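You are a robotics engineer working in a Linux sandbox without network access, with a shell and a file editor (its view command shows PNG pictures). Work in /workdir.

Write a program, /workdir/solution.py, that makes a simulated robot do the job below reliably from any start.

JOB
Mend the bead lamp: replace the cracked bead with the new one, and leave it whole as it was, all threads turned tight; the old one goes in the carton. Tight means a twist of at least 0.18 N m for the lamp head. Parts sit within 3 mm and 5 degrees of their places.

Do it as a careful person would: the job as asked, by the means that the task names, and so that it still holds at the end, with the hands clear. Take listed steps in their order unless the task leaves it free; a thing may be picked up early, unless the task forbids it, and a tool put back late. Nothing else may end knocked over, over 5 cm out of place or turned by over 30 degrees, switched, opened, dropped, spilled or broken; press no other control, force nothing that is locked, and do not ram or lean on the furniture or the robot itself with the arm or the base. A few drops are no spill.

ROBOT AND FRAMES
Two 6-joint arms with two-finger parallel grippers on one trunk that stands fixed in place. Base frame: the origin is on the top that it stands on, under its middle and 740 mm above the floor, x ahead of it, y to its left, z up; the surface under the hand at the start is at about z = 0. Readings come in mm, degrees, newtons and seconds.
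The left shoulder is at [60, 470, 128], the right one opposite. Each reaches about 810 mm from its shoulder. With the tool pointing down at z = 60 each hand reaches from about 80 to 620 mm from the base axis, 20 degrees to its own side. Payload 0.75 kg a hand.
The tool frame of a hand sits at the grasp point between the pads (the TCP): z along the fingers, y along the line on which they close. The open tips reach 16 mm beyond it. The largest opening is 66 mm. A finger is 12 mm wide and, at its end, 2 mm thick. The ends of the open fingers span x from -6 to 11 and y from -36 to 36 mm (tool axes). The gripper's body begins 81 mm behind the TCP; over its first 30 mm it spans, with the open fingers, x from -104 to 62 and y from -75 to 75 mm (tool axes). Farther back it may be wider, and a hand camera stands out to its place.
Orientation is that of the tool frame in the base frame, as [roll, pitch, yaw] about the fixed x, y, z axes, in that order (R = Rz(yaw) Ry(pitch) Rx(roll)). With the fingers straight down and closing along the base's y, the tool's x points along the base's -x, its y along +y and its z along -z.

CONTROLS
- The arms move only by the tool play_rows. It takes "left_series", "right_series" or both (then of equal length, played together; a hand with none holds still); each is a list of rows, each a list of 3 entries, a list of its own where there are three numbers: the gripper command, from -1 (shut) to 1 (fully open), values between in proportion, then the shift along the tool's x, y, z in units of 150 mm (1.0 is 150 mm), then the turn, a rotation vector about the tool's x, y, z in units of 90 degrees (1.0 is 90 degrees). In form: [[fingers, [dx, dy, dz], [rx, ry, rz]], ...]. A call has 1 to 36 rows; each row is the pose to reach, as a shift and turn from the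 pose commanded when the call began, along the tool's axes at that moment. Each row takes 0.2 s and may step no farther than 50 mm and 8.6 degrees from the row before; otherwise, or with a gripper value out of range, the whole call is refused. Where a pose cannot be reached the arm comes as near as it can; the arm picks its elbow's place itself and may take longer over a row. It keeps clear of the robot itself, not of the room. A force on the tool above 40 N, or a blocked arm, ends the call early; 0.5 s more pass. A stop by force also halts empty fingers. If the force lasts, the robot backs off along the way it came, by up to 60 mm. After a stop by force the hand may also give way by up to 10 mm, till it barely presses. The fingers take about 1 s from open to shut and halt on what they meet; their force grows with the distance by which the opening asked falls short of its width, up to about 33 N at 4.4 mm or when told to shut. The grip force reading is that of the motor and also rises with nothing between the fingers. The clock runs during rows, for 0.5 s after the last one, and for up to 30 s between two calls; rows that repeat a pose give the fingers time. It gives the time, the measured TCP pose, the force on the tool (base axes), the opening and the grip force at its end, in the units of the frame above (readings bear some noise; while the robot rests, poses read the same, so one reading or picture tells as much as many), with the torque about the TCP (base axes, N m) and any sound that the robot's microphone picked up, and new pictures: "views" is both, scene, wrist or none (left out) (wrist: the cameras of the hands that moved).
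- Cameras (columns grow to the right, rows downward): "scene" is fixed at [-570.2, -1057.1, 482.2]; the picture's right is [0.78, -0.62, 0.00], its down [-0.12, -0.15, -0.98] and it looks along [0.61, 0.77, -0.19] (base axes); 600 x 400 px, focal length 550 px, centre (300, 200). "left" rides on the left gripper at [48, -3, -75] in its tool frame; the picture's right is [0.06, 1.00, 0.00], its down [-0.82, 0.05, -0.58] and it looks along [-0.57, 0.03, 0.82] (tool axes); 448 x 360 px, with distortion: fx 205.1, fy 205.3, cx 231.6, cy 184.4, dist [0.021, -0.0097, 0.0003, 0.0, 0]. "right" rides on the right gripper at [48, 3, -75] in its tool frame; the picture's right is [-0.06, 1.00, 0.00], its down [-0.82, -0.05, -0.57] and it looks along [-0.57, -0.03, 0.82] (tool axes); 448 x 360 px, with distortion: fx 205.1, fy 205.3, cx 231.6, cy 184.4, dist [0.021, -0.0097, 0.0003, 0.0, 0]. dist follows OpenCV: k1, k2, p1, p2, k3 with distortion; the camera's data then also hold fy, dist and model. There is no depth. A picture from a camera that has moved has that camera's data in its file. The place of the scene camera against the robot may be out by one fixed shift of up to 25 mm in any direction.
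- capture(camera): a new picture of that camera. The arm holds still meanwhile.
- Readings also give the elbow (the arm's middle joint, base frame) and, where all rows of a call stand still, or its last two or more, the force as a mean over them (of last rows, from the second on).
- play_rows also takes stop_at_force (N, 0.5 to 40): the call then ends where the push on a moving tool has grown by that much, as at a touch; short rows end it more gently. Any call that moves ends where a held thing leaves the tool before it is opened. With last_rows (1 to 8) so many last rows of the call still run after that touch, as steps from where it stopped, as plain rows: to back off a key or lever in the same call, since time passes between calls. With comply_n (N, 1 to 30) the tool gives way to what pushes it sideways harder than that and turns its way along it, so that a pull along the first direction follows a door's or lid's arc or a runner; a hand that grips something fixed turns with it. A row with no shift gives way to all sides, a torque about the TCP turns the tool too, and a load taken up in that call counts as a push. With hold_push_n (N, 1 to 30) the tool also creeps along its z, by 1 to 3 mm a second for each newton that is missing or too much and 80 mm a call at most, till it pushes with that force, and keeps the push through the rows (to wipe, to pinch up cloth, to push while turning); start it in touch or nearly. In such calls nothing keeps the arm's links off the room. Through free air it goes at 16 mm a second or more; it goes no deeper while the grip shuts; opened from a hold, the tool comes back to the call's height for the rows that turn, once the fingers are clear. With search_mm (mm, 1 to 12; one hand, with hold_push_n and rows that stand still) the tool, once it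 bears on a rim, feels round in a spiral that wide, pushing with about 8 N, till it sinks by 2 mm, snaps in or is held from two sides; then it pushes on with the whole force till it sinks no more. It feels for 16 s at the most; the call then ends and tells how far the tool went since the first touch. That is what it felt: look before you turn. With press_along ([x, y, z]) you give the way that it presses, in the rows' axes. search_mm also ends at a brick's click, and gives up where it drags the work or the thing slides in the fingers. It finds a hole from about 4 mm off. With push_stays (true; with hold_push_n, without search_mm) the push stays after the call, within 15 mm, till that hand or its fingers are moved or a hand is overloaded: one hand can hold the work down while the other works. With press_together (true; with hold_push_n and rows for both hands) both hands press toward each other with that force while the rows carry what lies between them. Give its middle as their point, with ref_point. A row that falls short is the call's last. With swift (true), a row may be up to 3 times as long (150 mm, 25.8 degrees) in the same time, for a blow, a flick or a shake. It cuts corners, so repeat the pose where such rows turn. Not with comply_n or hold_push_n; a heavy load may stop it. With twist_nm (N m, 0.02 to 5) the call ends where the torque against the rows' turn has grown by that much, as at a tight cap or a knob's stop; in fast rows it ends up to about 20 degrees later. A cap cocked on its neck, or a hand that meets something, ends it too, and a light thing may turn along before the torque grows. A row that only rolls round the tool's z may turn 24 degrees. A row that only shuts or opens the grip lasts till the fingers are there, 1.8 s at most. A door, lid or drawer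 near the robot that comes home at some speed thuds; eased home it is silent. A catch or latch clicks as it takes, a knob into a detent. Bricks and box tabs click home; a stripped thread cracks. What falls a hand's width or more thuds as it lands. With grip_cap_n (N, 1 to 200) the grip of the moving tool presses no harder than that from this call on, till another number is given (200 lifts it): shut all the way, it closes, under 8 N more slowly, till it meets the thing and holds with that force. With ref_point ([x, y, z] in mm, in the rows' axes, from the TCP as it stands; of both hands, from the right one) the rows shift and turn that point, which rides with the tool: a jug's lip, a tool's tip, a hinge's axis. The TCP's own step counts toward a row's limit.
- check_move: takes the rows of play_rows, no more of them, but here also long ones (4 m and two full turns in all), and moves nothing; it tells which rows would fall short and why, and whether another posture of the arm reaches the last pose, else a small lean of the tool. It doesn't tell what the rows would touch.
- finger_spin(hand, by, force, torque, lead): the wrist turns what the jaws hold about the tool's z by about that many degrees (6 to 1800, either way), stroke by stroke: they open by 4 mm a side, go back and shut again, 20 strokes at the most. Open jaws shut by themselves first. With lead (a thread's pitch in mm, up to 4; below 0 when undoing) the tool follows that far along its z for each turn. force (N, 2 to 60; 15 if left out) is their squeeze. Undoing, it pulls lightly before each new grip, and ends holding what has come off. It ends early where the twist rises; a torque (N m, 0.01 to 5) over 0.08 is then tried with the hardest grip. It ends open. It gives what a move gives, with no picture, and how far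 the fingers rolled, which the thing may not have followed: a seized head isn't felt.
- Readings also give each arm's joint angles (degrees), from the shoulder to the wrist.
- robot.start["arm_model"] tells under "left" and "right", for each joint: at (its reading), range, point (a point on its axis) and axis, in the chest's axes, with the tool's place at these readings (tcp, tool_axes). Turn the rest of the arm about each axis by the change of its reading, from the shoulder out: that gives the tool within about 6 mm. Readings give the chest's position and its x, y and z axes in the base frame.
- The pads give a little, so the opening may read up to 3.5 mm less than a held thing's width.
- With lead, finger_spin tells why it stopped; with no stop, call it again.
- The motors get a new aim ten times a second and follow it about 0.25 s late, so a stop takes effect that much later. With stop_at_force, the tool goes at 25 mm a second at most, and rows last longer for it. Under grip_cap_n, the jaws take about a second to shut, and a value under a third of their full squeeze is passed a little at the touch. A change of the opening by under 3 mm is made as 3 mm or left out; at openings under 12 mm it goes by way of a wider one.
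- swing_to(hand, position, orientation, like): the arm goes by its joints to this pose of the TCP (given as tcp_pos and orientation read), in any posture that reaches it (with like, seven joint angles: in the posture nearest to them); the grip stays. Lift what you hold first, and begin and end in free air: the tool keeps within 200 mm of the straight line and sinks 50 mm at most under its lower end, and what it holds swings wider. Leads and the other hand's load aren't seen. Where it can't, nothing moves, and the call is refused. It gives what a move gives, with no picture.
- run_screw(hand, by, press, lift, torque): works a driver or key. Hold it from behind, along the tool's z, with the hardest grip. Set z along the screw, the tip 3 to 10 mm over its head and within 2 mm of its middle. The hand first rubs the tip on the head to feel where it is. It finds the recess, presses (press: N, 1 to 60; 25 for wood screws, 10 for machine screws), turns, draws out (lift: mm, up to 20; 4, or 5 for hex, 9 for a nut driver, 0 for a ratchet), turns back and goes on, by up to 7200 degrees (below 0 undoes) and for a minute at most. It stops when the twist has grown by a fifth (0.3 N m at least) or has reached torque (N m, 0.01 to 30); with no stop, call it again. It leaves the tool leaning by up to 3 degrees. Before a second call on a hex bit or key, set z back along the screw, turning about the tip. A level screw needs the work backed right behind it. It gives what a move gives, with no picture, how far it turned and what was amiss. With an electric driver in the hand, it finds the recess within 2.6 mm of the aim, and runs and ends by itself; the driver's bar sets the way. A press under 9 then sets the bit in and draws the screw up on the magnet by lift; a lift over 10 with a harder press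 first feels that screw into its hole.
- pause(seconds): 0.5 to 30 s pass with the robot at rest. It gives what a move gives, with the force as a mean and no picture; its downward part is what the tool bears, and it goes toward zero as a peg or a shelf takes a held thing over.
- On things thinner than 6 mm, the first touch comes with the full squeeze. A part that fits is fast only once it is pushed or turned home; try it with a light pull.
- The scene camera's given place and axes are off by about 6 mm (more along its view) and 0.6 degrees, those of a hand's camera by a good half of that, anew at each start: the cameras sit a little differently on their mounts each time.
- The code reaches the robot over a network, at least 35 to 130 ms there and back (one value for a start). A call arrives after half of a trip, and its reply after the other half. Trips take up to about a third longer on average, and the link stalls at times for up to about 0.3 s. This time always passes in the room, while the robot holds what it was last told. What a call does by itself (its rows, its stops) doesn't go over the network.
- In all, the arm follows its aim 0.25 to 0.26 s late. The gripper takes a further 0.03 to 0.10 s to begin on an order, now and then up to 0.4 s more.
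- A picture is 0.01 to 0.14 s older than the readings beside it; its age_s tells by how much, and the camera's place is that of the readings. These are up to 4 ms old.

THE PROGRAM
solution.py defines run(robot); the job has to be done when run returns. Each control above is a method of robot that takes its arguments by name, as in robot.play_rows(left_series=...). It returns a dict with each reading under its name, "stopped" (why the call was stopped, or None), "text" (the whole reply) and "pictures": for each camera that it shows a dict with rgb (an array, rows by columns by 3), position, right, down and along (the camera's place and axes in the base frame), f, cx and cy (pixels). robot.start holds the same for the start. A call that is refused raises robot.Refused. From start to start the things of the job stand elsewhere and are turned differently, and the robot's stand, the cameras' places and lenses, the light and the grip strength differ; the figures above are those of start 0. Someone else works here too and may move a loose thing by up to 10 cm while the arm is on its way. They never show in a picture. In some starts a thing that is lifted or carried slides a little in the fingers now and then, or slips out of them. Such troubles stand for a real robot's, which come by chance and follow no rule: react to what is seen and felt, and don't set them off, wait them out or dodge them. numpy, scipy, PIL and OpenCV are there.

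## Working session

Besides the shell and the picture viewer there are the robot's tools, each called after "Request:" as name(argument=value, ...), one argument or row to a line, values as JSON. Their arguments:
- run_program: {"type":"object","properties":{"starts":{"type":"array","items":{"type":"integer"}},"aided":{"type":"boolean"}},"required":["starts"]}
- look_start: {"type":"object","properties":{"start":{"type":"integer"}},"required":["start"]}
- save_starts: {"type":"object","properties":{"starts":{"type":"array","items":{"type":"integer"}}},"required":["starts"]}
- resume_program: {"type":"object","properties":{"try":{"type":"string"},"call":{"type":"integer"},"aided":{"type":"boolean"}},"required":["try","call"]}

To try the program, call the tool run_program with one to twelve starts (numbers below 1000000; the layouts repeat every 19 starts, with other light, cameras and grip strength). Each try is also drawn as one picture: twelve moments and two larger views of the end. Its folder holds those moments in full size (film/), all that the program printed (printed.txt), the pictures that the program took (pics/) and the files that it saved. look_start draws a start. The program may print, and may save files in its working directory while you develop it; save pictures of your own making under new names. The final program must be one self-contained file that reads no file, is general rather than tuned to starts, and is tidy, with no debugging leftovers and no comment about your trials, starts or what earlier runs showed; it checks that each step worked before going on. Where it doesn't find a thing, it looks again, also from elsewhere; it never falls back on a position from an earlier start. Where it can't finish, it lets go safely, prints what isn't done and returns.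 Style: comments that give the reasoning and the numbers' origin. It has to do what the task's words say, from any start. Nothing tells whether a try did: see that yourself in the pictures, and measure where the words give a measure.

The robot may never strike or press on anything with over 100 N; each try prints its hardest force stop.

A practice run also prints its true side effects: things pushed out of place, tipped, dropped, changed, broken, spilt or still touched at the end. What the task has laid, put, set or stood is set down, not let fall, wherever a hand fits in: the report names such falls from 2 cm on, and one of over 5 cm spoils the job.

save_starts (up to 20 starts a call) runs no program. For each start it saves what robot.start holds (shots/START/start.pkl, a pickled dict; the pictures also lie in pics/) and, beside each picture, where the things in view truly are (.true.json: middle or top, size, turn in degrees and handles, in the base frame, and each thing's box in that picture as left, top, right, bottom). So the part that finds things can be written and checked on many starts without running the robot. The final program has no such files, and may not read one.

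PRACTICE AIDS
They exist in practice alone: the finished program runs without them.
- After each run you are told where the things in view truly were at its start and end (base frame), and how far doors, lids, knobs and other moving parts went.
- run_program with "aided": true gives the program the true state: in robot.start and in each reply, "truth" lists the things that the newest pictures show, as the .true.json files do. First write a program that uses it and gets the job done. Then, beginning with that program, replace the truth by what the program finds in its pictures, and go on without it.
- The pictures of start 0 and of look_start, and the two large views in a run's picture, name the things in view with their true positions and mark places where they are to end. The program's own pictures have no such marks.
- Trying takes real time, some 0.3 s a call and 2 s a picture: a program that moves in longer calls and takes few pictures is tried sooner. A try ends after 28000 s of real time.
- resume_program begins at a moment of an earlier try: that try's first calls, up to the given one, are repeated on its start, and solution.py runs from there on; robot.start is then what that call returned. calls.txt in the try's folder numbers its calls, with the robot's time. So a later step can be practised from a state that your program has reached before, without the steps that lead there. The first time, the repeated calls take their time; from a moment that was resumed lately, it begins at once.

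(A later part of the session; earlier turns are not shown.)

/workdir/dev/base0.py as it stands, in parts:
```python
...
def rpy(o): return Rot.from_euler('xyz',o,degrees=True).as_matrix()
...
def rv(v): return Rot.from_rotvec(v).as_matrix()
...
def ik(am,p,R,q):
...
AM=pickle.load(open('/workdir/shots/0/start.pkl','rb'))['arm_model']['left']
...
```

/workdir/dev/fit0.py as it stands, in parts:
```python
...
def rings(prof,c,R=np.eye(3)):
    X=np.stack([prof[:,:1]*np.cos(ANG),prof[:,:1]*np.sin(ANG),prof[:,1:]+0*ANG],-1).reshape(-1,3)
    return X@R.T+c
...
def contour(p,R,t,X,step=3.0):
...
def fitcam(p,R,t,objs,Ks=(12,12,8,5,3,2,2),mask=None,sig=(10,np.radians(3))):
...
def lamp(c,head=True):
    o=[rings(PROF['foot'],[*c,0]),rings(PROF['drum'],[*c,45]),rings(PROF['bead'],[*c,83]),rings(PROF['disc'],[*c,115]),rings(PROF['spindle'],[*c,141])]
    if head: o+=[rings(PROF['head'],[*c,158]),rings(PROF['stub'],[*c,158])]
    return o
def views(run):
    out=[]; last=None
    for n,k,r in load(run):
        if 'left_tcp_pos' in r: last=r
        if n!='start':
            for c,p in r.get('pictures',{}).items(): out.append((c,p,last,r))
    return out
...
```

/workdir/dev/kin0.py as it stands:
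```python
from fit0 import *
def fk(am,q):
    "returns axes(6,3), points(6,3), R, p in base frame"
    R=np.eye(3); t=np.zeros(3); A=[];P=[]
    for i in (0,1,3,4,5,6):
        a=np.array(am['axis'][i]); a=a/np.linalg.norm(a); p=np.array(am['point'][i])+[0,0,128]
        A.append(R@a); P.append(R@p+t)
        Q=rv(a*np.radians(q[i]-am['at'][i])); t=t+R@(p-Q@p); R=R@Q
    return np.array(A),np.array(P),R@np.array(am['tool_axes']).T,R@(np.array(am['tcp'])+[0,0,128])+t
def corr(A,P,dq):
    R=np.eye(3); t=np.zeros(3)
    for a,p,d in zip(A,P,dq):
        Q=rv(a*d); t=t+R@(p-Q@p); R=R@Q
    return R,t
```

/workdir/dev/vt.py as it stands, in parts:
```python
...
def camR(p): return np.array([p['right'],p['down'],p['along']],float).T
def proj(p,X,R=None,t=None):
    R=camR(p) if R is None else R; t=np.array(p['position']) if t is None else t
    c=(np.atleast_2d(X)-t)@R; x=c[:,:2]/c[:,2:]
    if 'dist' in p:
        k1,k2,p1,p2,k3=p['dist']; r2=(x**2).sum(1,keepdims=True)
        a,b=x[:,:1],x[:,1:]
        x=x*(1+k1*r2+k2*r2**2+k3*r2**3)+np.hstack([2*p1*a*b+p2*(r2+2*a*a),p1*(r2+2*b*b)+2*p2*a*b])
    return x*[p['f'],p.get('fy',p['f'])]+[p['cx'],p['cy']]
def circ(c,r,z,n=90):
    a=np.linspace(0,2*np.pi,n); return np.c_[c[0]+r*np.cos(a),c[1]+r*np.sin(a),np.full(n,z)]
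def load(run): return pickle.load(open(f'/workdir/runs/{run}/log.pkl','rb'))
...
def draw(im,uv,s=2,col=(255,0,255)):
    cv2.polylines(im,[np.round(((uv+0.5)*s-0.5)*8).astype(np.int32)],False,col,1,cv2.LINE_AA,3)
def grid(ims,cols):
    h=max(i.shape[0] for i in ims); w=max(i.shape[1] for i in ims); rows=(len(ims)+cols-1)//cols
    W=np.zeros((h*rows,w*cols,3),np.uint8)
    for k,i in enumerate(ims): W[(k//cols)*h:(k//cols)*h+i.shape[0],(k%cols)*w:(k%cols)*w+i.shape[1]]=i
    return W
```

View /workdir/viz/m.png

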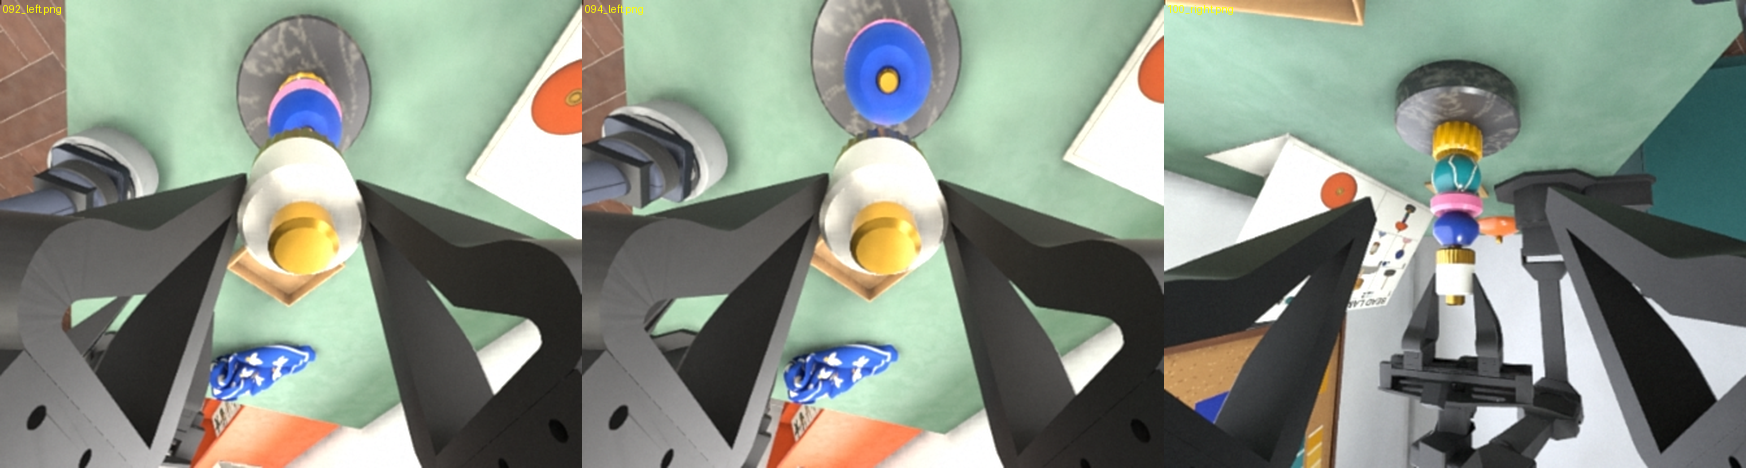

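```bash
cd /workdir; cat > /tmp/a.py <<'EOF'
import sys; sys.path.insert(0,'/workdir/dev')
from base0 import *
np.set_printoptions(suppress=True,linewidth=200,precision=2)
for runs in (['002_start0'],['003_start0','004_start0']):
  L=sum([pickle.load(open(f'/workdir/runs/{r}/log.pkl','rb')) for r in runs],[])
  st=L[0][2]; p=np.array(st['left_tcp_pos']); R=rpy(st['left_orientation']); q0=np.delete(st['left_joint angles'],2)
  print(runs)
  for n,k,r in L[1:]:
    if 'left_series' not in k: continue
    row=k['left_series'][-1]
    p=p+R@np.array(row[1])*150; R=R@rv(np.radians(np.array(row[2])*90))
    q=ik(AM,np.array(r['left_tcp_pos']),rpy(r['left_orientation']),np.delete(r['left_joint angles'],2))
    if r['stopped']: print('STOP'); pm=np.array(r['left_tcp_pos']); p=p+R[:,2]*((pm-p)@R[:,2])
    qc=ik(AM,p,R,q)
    print((q-q0).round(1),(qc-q),r['left_wrist_force'])
    q0=q
EOF
python3 /tmp/a.py
```

```text
['002_start0']
[ 51.4 -18.4  15.3  -0.8   3.2 -16.4] [-1.18 -0.69 -0.14  0.84  0.32 -0.91] [2.5, -2.6, 1.0]
[-1.  -0.7  0.1  0.6  0.2 -0.9] [-1.41 -0.65 -0.35  1.08  0.41 -0.98] [-0.2, -1.8, 0.5]
[-0.4 -0.  -0.   0.3  0.  -0.3] [-1.21 -0.6  -0.54  0.98  0.47 -0.74] [-0.5, -1.8, -1.2]
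[ 0.1  8.4 -3.7 -0.  -5.2  0.1] [-0.76  0.64 -0.75  0.84 -0.18 -0.35] [-1.3, 2.2, -3.0]
[ 0.   1.3 -0.3 -0.2 -0.9 -0. ] [-0.65  0.68 -0.76  0.93  0.08 -0.17] [-1.1, 3.8, -2.4]
[  0.2  11.5 -11.4   0.2  -0.1   0.6] [-0.67  0.56 -0.76  0.83  0.51 -0.55] [-2.1, 4.5, -3.0]
[ 0.   0.2 -0.3 -0.1  0.5 -0.5] [-0.81  0.16 -0.28  0.83  0.33 -0.52] [-1.0, 1.8, -1.9]
[-0.1 -0.1  7.2 -0.  -5.7 -0.2] [-0.78 -1.34  0.21  0.82 -0.16 -0.31] [1.1, -4.7, 2.1]
[-0.1 -1.4  0.5  0.  -0.6  0.2] [-0.76 -1.4   0.12  0.83 -0.01 -0.31] [1.4, -4.5, 2.1]
[-0. -0. -0. -0.  0. -0.] [-0.71 -1.44  0.03  0.83  0.12 -0.29] [-0.3, -3.0, 1.5]
[-0.4 -0.1  0.1 -0.  -0.  -0.1] [-0.66 -1.24 -0.18  0.84  0.14 -0.53] [0.5, -2.9, 0.1]
[-0.3  0.  -0.1 -0.   0.  -0.2] [-0.68 -1.13 -0.27  0.84  0.13 -0.65] [-0.3, -2.9, -0.3]
[-0.3 -0.  -0.  -0.   0.1 -0.3] [-0.74 -0.93 -0.41  0.85  0.07 -0.71] [-0.1, 0.0, -2.0]
[-0.3 -0.   0.   0.  -0.1 -0.3] [-0.81 -0.75 -0.59  0.86  0.16 -0.78] [-1.0, -1.2, -2.0]
[-0.  0. -0. -0.  0. -0.] [-0.48 -0.91 -0.38  0.85  0.11 -0.45] [0.7, -0.1, -1.7]
[ 0.1 -0.1 -0.   0.1 -0.   0.1] [-0.27 -1.01 -0.18  0.74  0.1  -0.26] [0.5, -2.0, 1.3]
[ 0.4  0.   0.  -0.  -0.   0.4] [-0.32 -1.17 -0.03  0.73  0.11 -0.3 ] [1.5, -3.2, 0.5]
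[ 0.3 -0.   0.  -0.   0.   0.3] [-0.31 -1.28  0.13  0.73  0.07 -0.3 ] [1.6, -2.0, 0.1]
[-0.  -0.2  0.2 -0.   0.  -0. ] [-0.43 -1.43  0.25  0.73 -0.01 -0.42] [3.1, -4.6, 2.0]
[ 0.  -0.4  0.5 -0.  -0.1  0. ] [-0.6  -1.39  0.15  0.73  0.06 -0.59] [1.7, -5.1, 2.2]
[-0.  -0.4  0.3  0.  -0.  -0.1] [-0.72 -1.35  0.21  0.74  0.06 -0.61] [1.1, -4.9, 2.5]
[-0.3 -0.2  0.4 -0.   0.  -0.2] [-0.55 -1.46  0.16  0.74  0.01 -0.53] [1.4, -4.2, 2.1]
[ 0. -0.  0.  0.  0.  0.] [-0.4  -1.09 -0.21  0.74  0.01 -0.39] [0.9, -2.7, 0.9]
[ 0. -0. -0.  0. -0.  0.] [-0.26 -0.7  -0.56  0.73  0.08 -0.25] [-0.1, 0.4, -1.5]
[ 0.2 -0.  -0.2  0.   0.   0.2] [-0.34 -0.34 -0.72  0.73  0.07 -0.33] [0.4, 1.1, -2.5]
[ 0.1 -0.  -0.4 -0.  -0.   0.1] [-0.3   0.01 -0.71  0.73  0.11 -0.29] [-0.8, 2.4, -1.9]
[ 0.2  0.  -0.5 -0.   0.2  0.1] [-0.46  0.05 -0.66  0.73  0.32 -0.34] [-1.7, 3.1, -3.2]
[-0.  -0.  -0.4  0.   0.3 -0. ] [-0.44  0.13 -0.77  0.73  0.44 -0.32] [-0.4, 2.6, -3.0]
[-0.   0.  -0.5  0.   0.5 -0. ] [-0.43  0.21 -0.71  0.73  0.31 -0.3 ] [-0.9, 2.3, -3.4]
[ 0.   0.  -0.4 -0.   0.4  0. ] [-0.45  0.26 -0.79  0.73  0.34 -0.32] [-1.0, 2.7, -2.3]
[ 0.  0. -0. -0.  0.  0.] [-0.45  0.17 -0.28  0.73 -0.08 -0.33] [0.5, -0.5, 1.0]
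[ 0.  -0.1  0.1 -0.  -0.2  0. ] [-0.46  0.15  0.08  0.73 -0.23 -0.34] [-0.1, -0.6, 1.5]
[-0.   0.1  0.4 -0.  -0.4 -0. ] [-0.46 -0.03  0.12  0.73 -0.18 -0.34] [0.2, -0.5, 2.3]
[-0.  -0.1  0.6  0.  -0.5 -0. ] [-0.44 -0.03  0.03  0.73 -0.08 -0.33] [1.1, -1.7, 1.8]
['003_start0', '004_start0']
[ 49.6  -0.1   4.3  -0.5  -4.6 -17.5] [-0.28  0.79 -1.13  0.65  0.19 -0.76] [-0.7, 4.2, -2.5]
[  0.1   0.1  11.5   0.2 -11.7  -0.8] [-0.46 -0.05 -0.12  0.93 -0.06 -0.7 ] [1.8, -1.6, 2.0]
[-0.2  0.   0.6  0.5 -0.2 -0.2] [-0.59 -0.88  0.19  0.75 -0.14 -0.47] [1.7, -2.8, 2.0]
[-0.2 -0.5  0.5 -0.1 -0.2  0.1] [-0.57 -1.25  0.02  0.66 -0.01 -0.38] [1.1, -3.5, 2.2]
[-0.2 -0.4  0.2  0.2 -0.1 -0.1] [-0.35 -0.84 -0.15  0.46  0.04 -0.26] [1.1, -2.2, 0.7]
[ 0.   0.1 -1.  -0.   1.1  0. ] [-0.39 -0.85 -0.67  0.46  0.48 -0.29] [-0.1, -1.4, -4.5]
[-0.1 -0.1 -1.4 -0.   1.6 -0. ] [-0.35 -0.68 -0.86  0.46  0.41 -0.23] [-0.4, 1.1, -3.5]
[ 0.   0.  -1.8  0.   1.6  0. ] [-0.37 -0.6  -0.67  0.46  0.33 -0.25] [-0.4, 1.6, -4.3]
[ 0.   0.3 -9.9 -0.1  8.7 -0. ] [-0.49  0.57 -1.07  0.56  0.46 -0.17] [-0.8, 3.6, -4.8]
[-25.9  -5.5   0.6  -0.2   7.4   1.5] [-0.85 -0.91 -0.79  0.52  0.2  -0.39] [0.3, -0.6, -3.3]
[-42.4  -2.6   0.2   1.5   0.2  -1.7] [-0.05  0.64 -0.71 -0.06 -0.16  0.22] [-3.0, -1.2, -4.4]
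[-38.5   0.9   0.3  -0.7  -0.4   1.1] [ 0.73  0.55 -0.93 -0.75 -0.13  0.86] [-2.2, -1.8, -4.0]
[-30.   13.9 -14.7  -0.2   0.5   0.1] [ 0.97 -0.07 -1.01 -1.03  0.4   0.88] [-1.4, -5.3, -5.6]
[  0.2   1.   45.   -0.4 -46.3   0.2] [ 0.52 -0.12 -0.19 -1.28  0.04  0.85] [-0.5, -0.3, 0.9]
[ 0.3  0.1  0.6 -0.6 -0.4  0. ] [ 0.46 -0.03 -0.3  -0.95  0.16  0.66] [-0.6, 0.7, 0.8]
STOP
[ 0.2  3.2  3.4 -0.  -6.9  0.2] [ 0.14  0.13 -0.17 -1.01  0.17  0.58] [-0.7, 1.3, -0.1]
[-0.  -0.  -0.1  0.1  1.  -0.1] [ 0.17  0.14 -0.04 -1.13 -0.86  0.68] [-0.1, -1.8, -1.4]
[  0.   -6.9 -37.9   0.1  44.6  -0.1] [ 0.58 -0.69  0.68 -0.88 -1.06  0.39] [-1.1, -2.7, -4.0]
[ 70.9 -11.7   4.3  -1.2   7.1   0.5] [ 0.06  0.52  0.65 -0.1  -0.63  0.04] [-3.3, 0.9, -3.0]
[ 64.8  -1.9  15.2   1.  -12.8  -1.8] [-0.17  0.64  0.23  0.75 -0.95 -0.61] [-0.4, 3.0, -2.0]
[ 0.9  9.5 -5.4  0.4 -4.4  0.2] [-0.09  0.59  0.09  0.65 -0.87 -0.43] [-1.6, 3.3, -1.8]
[-0.   0.1 -0.4  0.   0.1 -0.2] [-0.13  0.38  0.52  0.55 -0.99 -0.11] [-1.5, 3.2, -2.1]
[ 1.1 -7.  -5.  -0.3 13.4  1.6] [-0.58 -1.46  0.87  0.77 -0.82 -0.59] [0.7, -0.6, -1.1]
[-0.1 -1.5  9.5  0.2 -9.2 -0.1] [-0.71 -1.23  1.32  0.76 -1.19 -0.87] [1.1, -4.7, 1.6]
[ 6.9  1.4 -1.9 -0.1 -0.5 51.4] [-0.51  0.24  0.65  0.72 -1.22 -0.31] [-1.0, 1.9, -2.4]
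[ 1.8  8.4 -7.6 -0.  -0.1 47.4] [-0.45  0.34  0.32  0.82 -0.94 -0.47] [-0.7, 5.0, -2.9]
[-2.9  6.5 -7.7  0.2  1.2 41.5] [-0.62  0.32  0.43  0.69 -0.97 -0.28] [-1.5, 3.6, -2.5]
[-3.   2.3 -2.7 -0.3  0.3 22.1] [-0.8   0.01  0.87  0.87 -0.9  -0.27] [-1.3, 3.2, -3.0]
[  5.6  -6.9   9.4   0.2  -0.8 -63.5] [-0.44 -1.9   1.63  0.81 -1.36 -0.67] [1.8, -4.7, 2.1]
[ -8.6 -12.5  11.3   0.2  -0.7 -99.4] [-0.84 -1.24  1.19  0.77 -0.92 -0.99] [1.1, -4.5, 1.8]
[ -7.1   2.4  -3.   -0.1   0.2 -52.1] [-0.81  0.16  0.79  0.63 -1.01 -0.92] [-2.0, 2.7, -2.4]
[ -1.6   8.3  -7.5  -0.4   0.  -46.8] [-0.76  0.18  0.74  0.72 -0.95 -0.59] [-2.5, 3.5, -2.1]
[  2.5   6.2  -7.2   0.2   0.8 -41.5] [-0.14  0.35  0.58  0.63 -0.79 -0.61] [-1.6, 2.7, -1.8]
[-1.7 -7.1  0.  -0.1  8.9 71.6] [-0.73 -1.75  1.23  0.66 -0.94 -0.13] [0.4, -1.8, -0.9]
[ 8.4 -6.9  2.8 -0.5  1.8 69.4] [-0.9  -1.55  1.53  0.99 -0.72 -0.4 ] [2.5, -4.2, 3.5]
[ -0.2 -16.6  29.    0.5 -12.1  -0.2] [-1.02 -0.66  1.11  0.94 -0.78 -0.77] [1.3, -3.3, 1.8]
[ -0.2   0.8  18.3   0.1 -19.7  -0.3] [-0.58  0.86  0.93  0.85 -1.12 -0.57] [-0.4, 0.2, 1.5]
[ -0.    2.9  11.3  -0.2 -23.3   0.4] [-0.32  1.4   1.03  1.13 -1.66 -1.  ] [-0.1, 0.6, 4.3]
[ -0.2 -10.8 -10.    0.1   8.   -0.5] [-0.72 -0.81  0.37  1.28 -0.88 -1.09] [0.2, -2.4, -2.8]
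[  0.1  33.8 -49.2  -0.1  51.6   0.1] [-0.45  0.17  0.77  0.71 -0.57 -0.54] [-0.9, 3.5, -3.1]
[-14.   -9.6  15.6  19.5 -13.4 -11.6] [-0.56 -1.08  1.24  0.76 -0.74 -0.93] [1.6, -3.7, 3.6]
[ 28.9  -2.2   0.7 -39.3  -0.9  23.9] [-0.51 -0.47  0.94  0.56 -0.52 -0.15] [0.6, -2.4, 1.1]
[-14.5   0.1  -0.9  19.4  -1.  -11.9] [-0.99 -1.06  0.64  0.92 -1.12 -0.85] [-0.3, -0.2, -1.4]
[ -23.1   12.6  -15.1    1.4   -0.5 -122.8] [-0.46  0.29  0.74  0.43 -0.84 -0.62] [-3.2, 2.8, -2.6]
[  0.3   3.3  23.6  -1.  -26.4  -0. ] [ 0.08  0.98  0.77  0.37 -0.91 -0.28] [0.1, -0.4, 2.2]
[  0.5  -1.  -30.1  -0.3  32.4 100.1] [-0.3   0.24  0.79  0.59 -0.75 -0.04] [-3.0, 2.4, -2.6]
[  9.3 -30.4  26.8   0.3   3.1  57.5] [-0.62 -0.74  1.41  0.64 -0.48 -0.51] [2.9, -2.7, 1.2]
[-45.1  -3.4  21.    0.3 -18.2 -35.4] [ 0.08  0.97  1.09  0.   -0.9   0.11] [-0.6, -1.2, 2.1]
[  0.8   4.5  13.1  -0.3 -16.9   1. ] [ 0.2   1.21  1.17  0.02 -1.42  0.13] [-1.8, 1.2, 1.7]
[-45.7  18.8 -49.1  -0.   30.4  -6. ] [ 0.65  0.79  0.01 -0.66 -0.4   0.66] [-2.0, -2.4, -3.2]
[-32.3  -4.1  12.7  -0.1  -7.7   5.7] [ 0.26 -0.9   0.89 -0.66 -1.21  0.56] [1.4, 3.2, 1.8]
[ 68.9  -4.6 -11.7  -1.2  14.7   1. ] [ 0.    0.62  0.65 -0.18 -0.73 -0.11] [-2.4, 0.1, -4.3]
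[ 65.   46.5 -52.3   0.9   6.5  -4.5] [-0.19 -0.43  1.65  0.81 -1.11 -0.53] [-2.1, 6.4, -5.1]
[  0.7  12.2 -22.4   0.1  10.2   0. ] [ 0.71  1.85  0.    1.1  -2.38  0.73] [-1.6, 3.8, -1.6]
[  0.6 -43.9  71.5   0.2 -26.4   3. ] [ 0.53  4.08 -5.35  1.07 -0.24  0.49] [2.0, -4.1, 2.7]
```

```bash
cd /workdir; cat > /tmp/a.py <<'EOF'
import sys; sys.path.insert(0,'/workdir/dev')
from kin0 import *
np.set_printoptions(suppress=True,linewidth=200,precision=2)
def crop(p,x0,y0,w,h,s,curves=[]):
    im=cv2.resize(p['rgb'][y0:y0+h,x0:x0+w,::-1],None,fx=s,fy=s,interpolation=cv2.INTER_CUBIC)
    for uv in curves: draw(im,uv-[x0,y0],s)
    return im
ims=[]
V=views('002_start0'); c,p,rd,r=[v for v in V if v[0]=='right'][0]
a=np.linspace(0,np.pi/2,12)
dome=np.c_[np.r_[82*np.cos(a)[:-1],10],172+48*np.sin(a)]
O=lamp((182,175),False)
R0=Rot.from_matrix(camR(p)).as_matrix()
o=fitcam(p,rv(np.radians([.5,-2.7,2.8]))@R0,p['position']+[-7,5,-7],O,mask=None,Ks=(5,4,3,2,2)); R,t=o[:2]; print(o[3],t-p['position'])
O2=[rings(dome,[182,175,0]),rings(np.array([(10.5,220),(10.5,241),(8.5,244)]),[182,175,0])]
ims.append(crop(p,150,160,150,110,6,[contour(p,R,t,X)[2] for X in O+O2]))
V=views('003_start0'); c,p,rd,r=V[0]
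ims.append(crop(p,170,110,120,110,6))
V=views('004_start0'); c,p,rd,r=V[29]; res=pickle.load(open('/tmp/res4.pkl','rb')); R,t=res[29][:2]
ims.append(crop(p,150,30,150,110,6,[proj(p,circ((216.6,417.5),rr,54),R,t) for rr in (6,)]))
V=views('006_start0'); c,p,rd,r=V[1]
R0=Rot.from_matrix(camR(p)).as_matrix()
O=lamp((181,176),False); O=[O[0],O[4]]
o=fitcam(p,rv(np.radians([-.9,1.5,-2.2]))@R0,p['position']+[1,-2,1],O,mask=None,Ks=(5,4,3,2,2)); R,t=o[:2]; print(o[3],t-p['position'])
ims.append(crop(p,180,5,120,110,6,[proj(p,circ((181,176),rr,z),R,t) for rr,z in ((4,170),(6,158))]))
cv2.imwrite('/workdir/viz/m.png',grid(ims,2))
EOF
python3 /tmp/a.py
```

```text
0.1797105421434955 [-6.48  2.45 -4.48]
0.15180511964692758 [ 0.92 -5.21 -1.25]
```

View /workdir/viz/m.png

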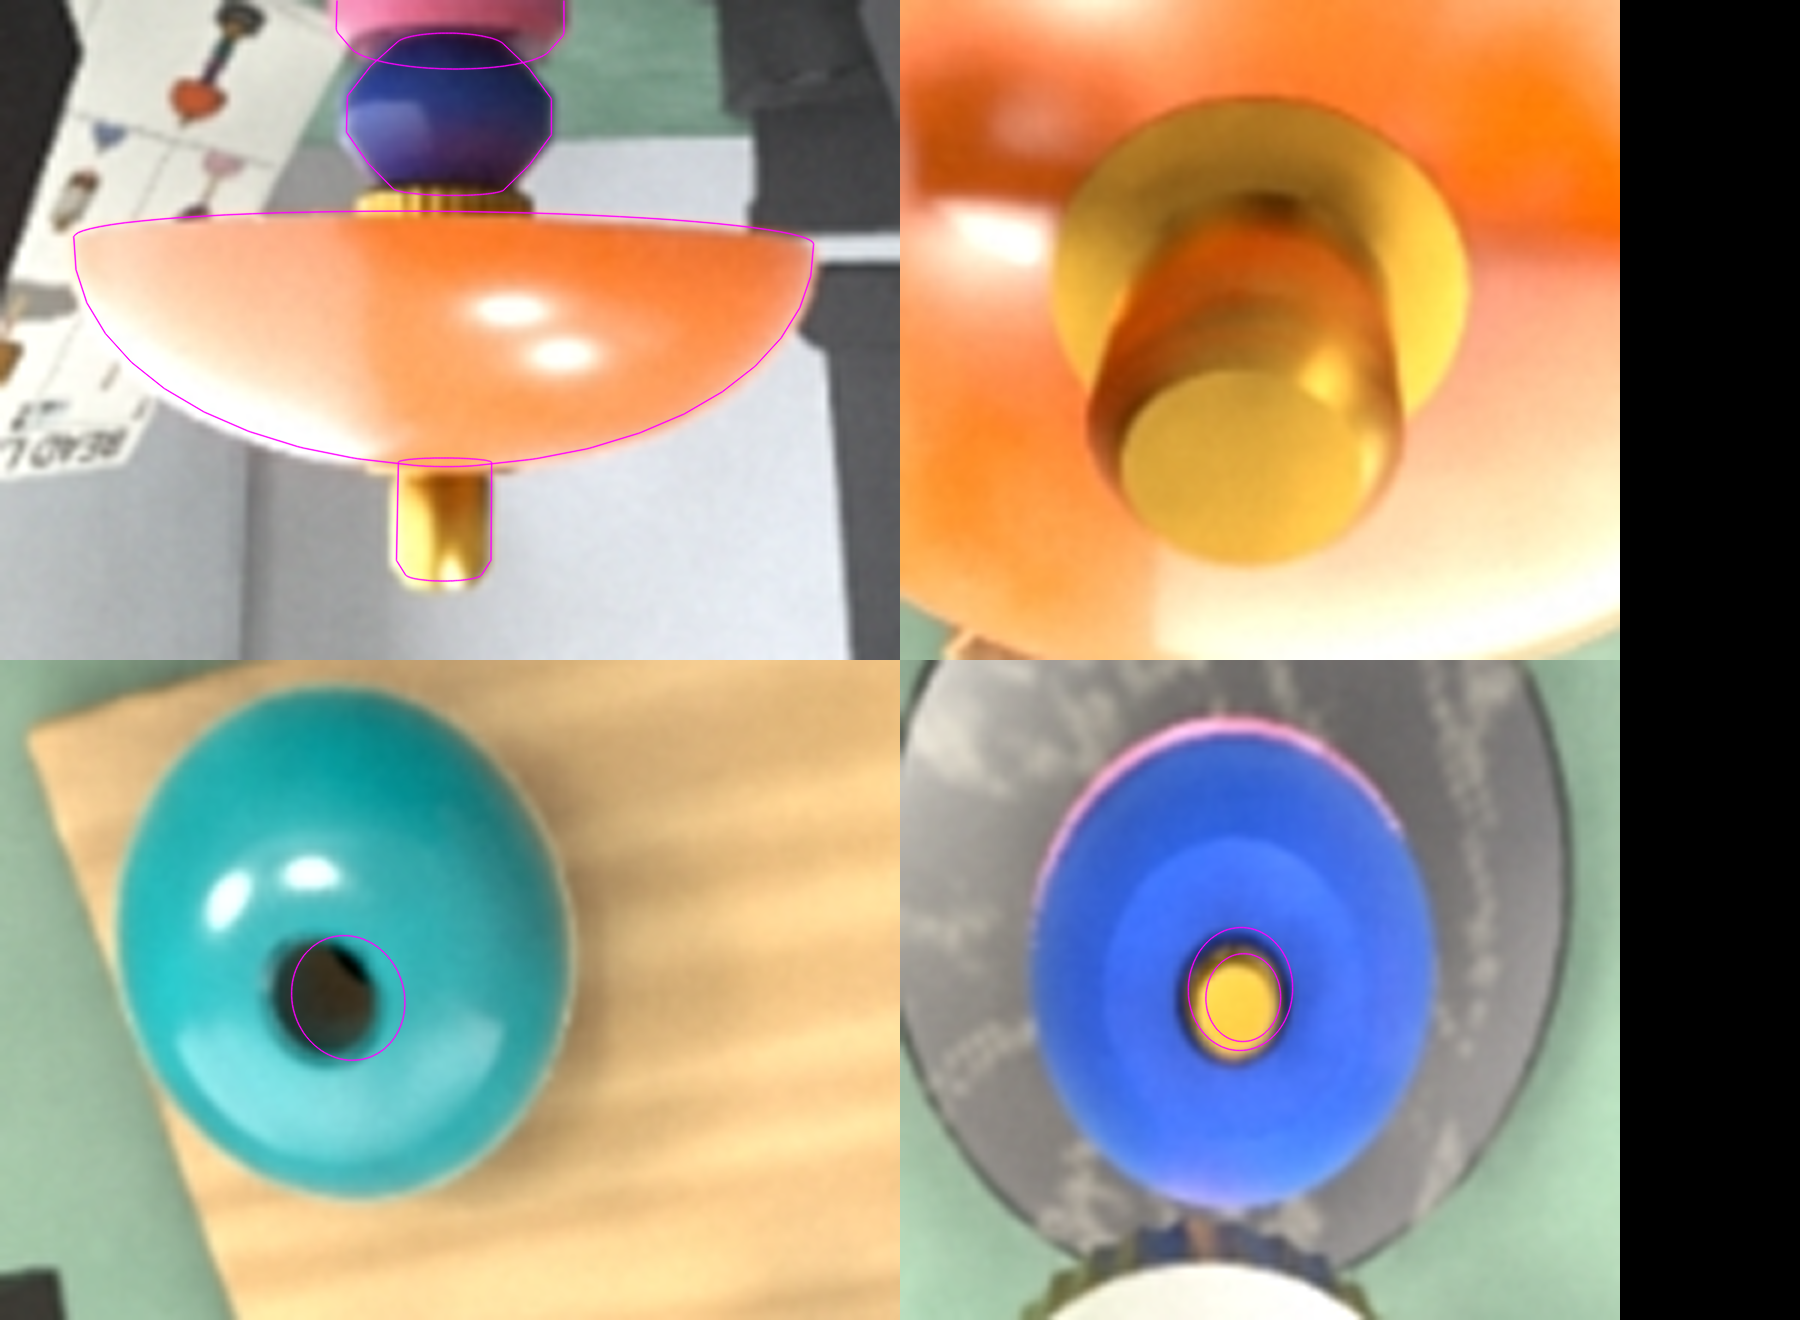

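```bash
cd /workdir; cat > /tmp/a.py <<'EOF'
import sys; sys.path.insert(0,'/workdir/dev')
from kin0 import *
np.set_printoptions(suppress=True,linewidth=200,precision=2)
ims=[]
for s in range(19):
    st=pickle.load(open(f'/workdir/shots/{s}/start.pkl','rb'))
    o=[]
    for c in ('left','right'):
        im=st['pictures'][c]['rgb']; f=cv2.GaussianBlur(im.astype(np.float32),(0,0),1.5)
        lc=np.log(f+1); a=lc[...,0]-lc[...,1]; b=lc[...,2]-lc[...,1]
        t=(a<-0.08)&(b<0.12)&(f[...,1]>50)&(a>-0.7)&(a-b<0.0)&(f[...,1]<190)
        T=np.median(f[t],0); w=f.min(2)>np.percentile(f.min(2),85); W=np.median(f[w],0)
        noise=np.median(np.abs(im.astype(np.float32)-f)[t])
        o+=[T.round(),np.log(T[[0,2]]/T[1]),W.round(),np.log(W[[0,2]]/W[1]),round(float(noise),1)]
    print(s,*o)
    ims.append(cv2.resize(st['pictures']['left']['rgb'][:,:,::-1],None,fx=.75,fy=.75,interpolation=cv2.INTER_AREA))
cv2.imwrite('/workdir/viz/m.png',grid(ims,5))
EOF
python3 /tmp/a.py
```

```text
0 [139. 170. 143.] [-0.2  -0.18] [254. 254. 239.] [ 0.   -0.06] 0.7 [134. 166. 148.] [-0.22 -0.11] [213. 211. 210.] [ 0.01 -0.  ] 0.9
1 [118. 146. 124.] [-0.21 -0.16] [229. 223. 211.] [ 0.03 -0.05] 0.5 [115. 143. 125.] [-0.21 -0.13] [205. 203. 201.] [ 0.01 -0.01] 1.2
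2 [ 95. 117.  96.] [-0.21 -0.19] [221. 212. 194.] [ 0.04 -0.09] 1.0 [ 92. 132. 123.] [-0.36 -0.07] [241. 229. 215.] [ 0.05 -0.06] 4.4
3 [118. 148. 129.] [-0.23 -0.14] [221. 218. 205.] [ 0.01 -0.06] 1.1 [138. 167. 145.] [-0.19 -0.14] [209. 206. 199.] [ 0.02 -0.03] 1.2
4 [107. 140. 120.] [-0.26 -0.15] [195. 201. 195.] [-0.03 -0.03] 0.7 [140. 172. 146.] [-0.21 -0.16] [237. 233. 226.] [ 0.02 -0.03] 0.7
5 [130. 161. 138.] [-0.21 -0.15] [249. 243. 225.] [ 0.02 -0.08] 1.1 [ 98. 118. 107.] [-0.19 -0.1 ] [178. 168. 155.] [ 0.06 -0.08] 2.6
6 [108. 141. 123.] [-0.26 -0.14] [222. 228. 220.] [-0.03 -0.04] 0.6 [116. 143. 123.] [-0.21 -0.15] [192. 189. 185.] [ 0.01 -0.02] 1.1
7 [ 91. 113.  95.] [-0.21 -0.17] [165. 161. 149.] [ 0.02 -0.08] 0.6 [111. 141. 121.] [-0.24 -0.15] [178. 180. 176.] [-0.01 -0.02] 1.2
8 [110. 135. 113.] [-0.21 -0.18] [213. 206. 191.] [ 0.03 -0.08] 0.7 [124. 150. 127.] [-0.19 -0.16] [196. 193. 185.] [ 0.02 -0.05] 0.6
9 [106. 132. 111.] [-0.22 -0.17] [204. 199. 182.] [ 0.03 -0.09] 0.6 [119. 145. 121.] [-0.19 -0.18] [183. 179. 168.] [ 0.02 -0.07] 0.5
10 [119. 147. 125.] [-0.21 -0.16] [223. 220. 207.] [ 0.02 -0.06] 1.0 [121. 148. 125.] [-0.2  -0.16] [197. 194. 184.] [ 0.02 -0.05] 0.6
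11 [113. 139. 116.] [-0.21 -0.19] [217. 209. 189.] [ 0.04 -0.1 ] 1.0 [129. 155. 133.] [-0.19 -0.15] [221. 211. 197.] [ 0.04 -0.07] 1.0
12 [115. 141. 117.] [-0.21 -0.18] [220. 213. 199.] [ 0.03 -0.07] 1.3 [147. 175. 150.] [-0.17 -0.16] [242. 231. 218.] [ 0.05 -0.06] 0.8
13 [ 93. 127. 115.] [-0.31 -0.1 ] [171. 183. 186.] [-0.07  0.01] 1.7 [130. 160. 143.] [-0.21 -0.11] [192. 191. 195.] [0.   0.02] 1.2
14 [100. 128. 109.] [-0.25 -0.17] [196. 197. 191.] [-0.   -0.03] 0.6 [133. 166. 139.] [-0.22 -0.18] [205. 205. 195.] [-0.   -0.05] 1.0
15 [138. 181. 158.] [-0.27 -0.14] [254. 254. 253.] [-0.   -0.01] 0.8 [110. 132. 112.] [-0.19 -0.16] [173. 167. 160.] [ 0.04 -0.04] 0.9
16 [101. 125. 105.] [-0.21 -0.18] [199. 192. 178.] [ 0.03 -0.08] 0.9 [131. 166. 148.] [-0.24 -0.12] [216. 222. 220.] [-0.03 -0.01] 0.6
17 [61. 94. 86.] [-0.43 -0.09] [228. 208. 186.] [ 0.09 -0.11] 3.0 [128. 166. 147.] [-0.26 -0.12] [210. 221. 221.] [-0.05  0.  ] 1.3
18 [ 97. 121.  98.] [-0.22 -0.21] [205. 195. 180.] [ 0.05 -0.08] 0.7 [104. 123. 116.] [-0.17 -0.06] [206. 191. 181.] [ 0.08 -0.06] 4.7
```

View /workdir/viz/m.png

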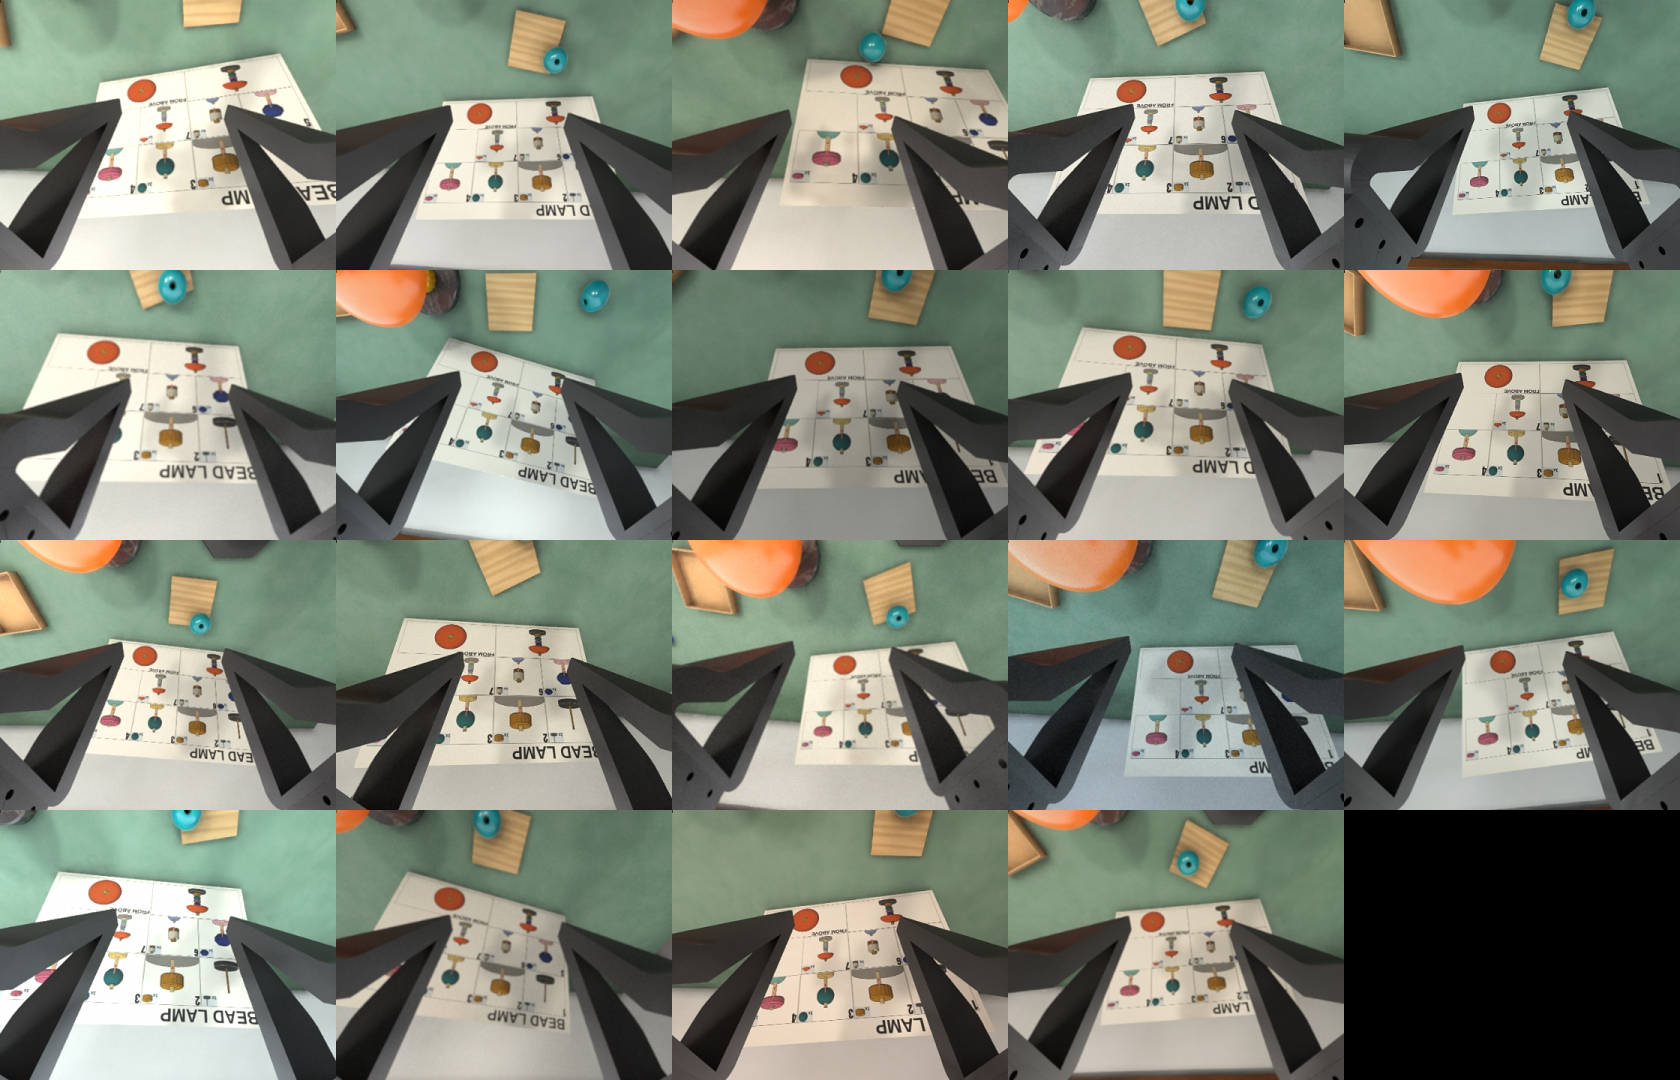

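```bash
cd /workdir; cat > /tmp/a.py <<'EOF'
import sys; sys.path.insert(0,'/workdir/dev')
from kin0 import *
def crop(p,x0,y0,w,h,s,curves=[]):
    im=cv2.resize(p['rgb'][y0:y0+h,x0:x0+w,::-1],None,fx=s,fy=s,interpolation=cv2.INTER_CUBIC)
    im=(255*(im/255.)**0.55).astype(np.uint8)
    for uv in curves: draw(im,uv-[x0,y0],s)
    return im[::-1,::-1]
am=pickle.load(open('/workdir/shots/0/start.pkl','rb'))['arm_model']['left']
DQ=np.array([-0.49,-0.35,0.43,1.84,-0.34,-2.23])
V=[v for v in views('005_start0') if v[0]=='right']; ims=[]
for c,p,rd,r in V[:2]:
    O=lamp((182,175),False)
    R0=Rot.from_matrix(camR(p)).as_matrix()
    R,t=fitcam(p,rv(np.radians([.5,-2.7,2.8]))@R0,p['position']+[-7,5,-7],O,mask=None,Ks=(5,4,3,2,2))[:2]
    q=np.array(rd['left_joint angles'])+np.insert(DQ,2,0); _,_,Rt,pt=fk(am,q)
    cs=[]
    for z in (-81,-111): cs.append(proj(p,np.array([(-104,-75,z),(62,-75,z),(62,75,z),(-104,75,z),(-104,-75,z)])@Rt.T+pt,R,t))
    w=rd['left_width']/2
    for sg in (-1,1):
        for z,x0,x1,d in ((16,-6,6,2),(-20,-16,16,12),(-55,-28,28,24)):
            cs.append(proj(p,np.array([(x0,sg*w,z),(x1,sg*w,z),(x1,sg*(w+d),z),(x0,sg*(w+d),z),(x0,sg*w,z)])@Rt.T+pt,R,t))
    ims.append(crop(p,110,180,200,180,4,cs))
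cv2.imwrite('/workdir/viz/m.png',grid(ims,2))
EOF
python3 /tmp/a.py
```

```text
(no output)
```

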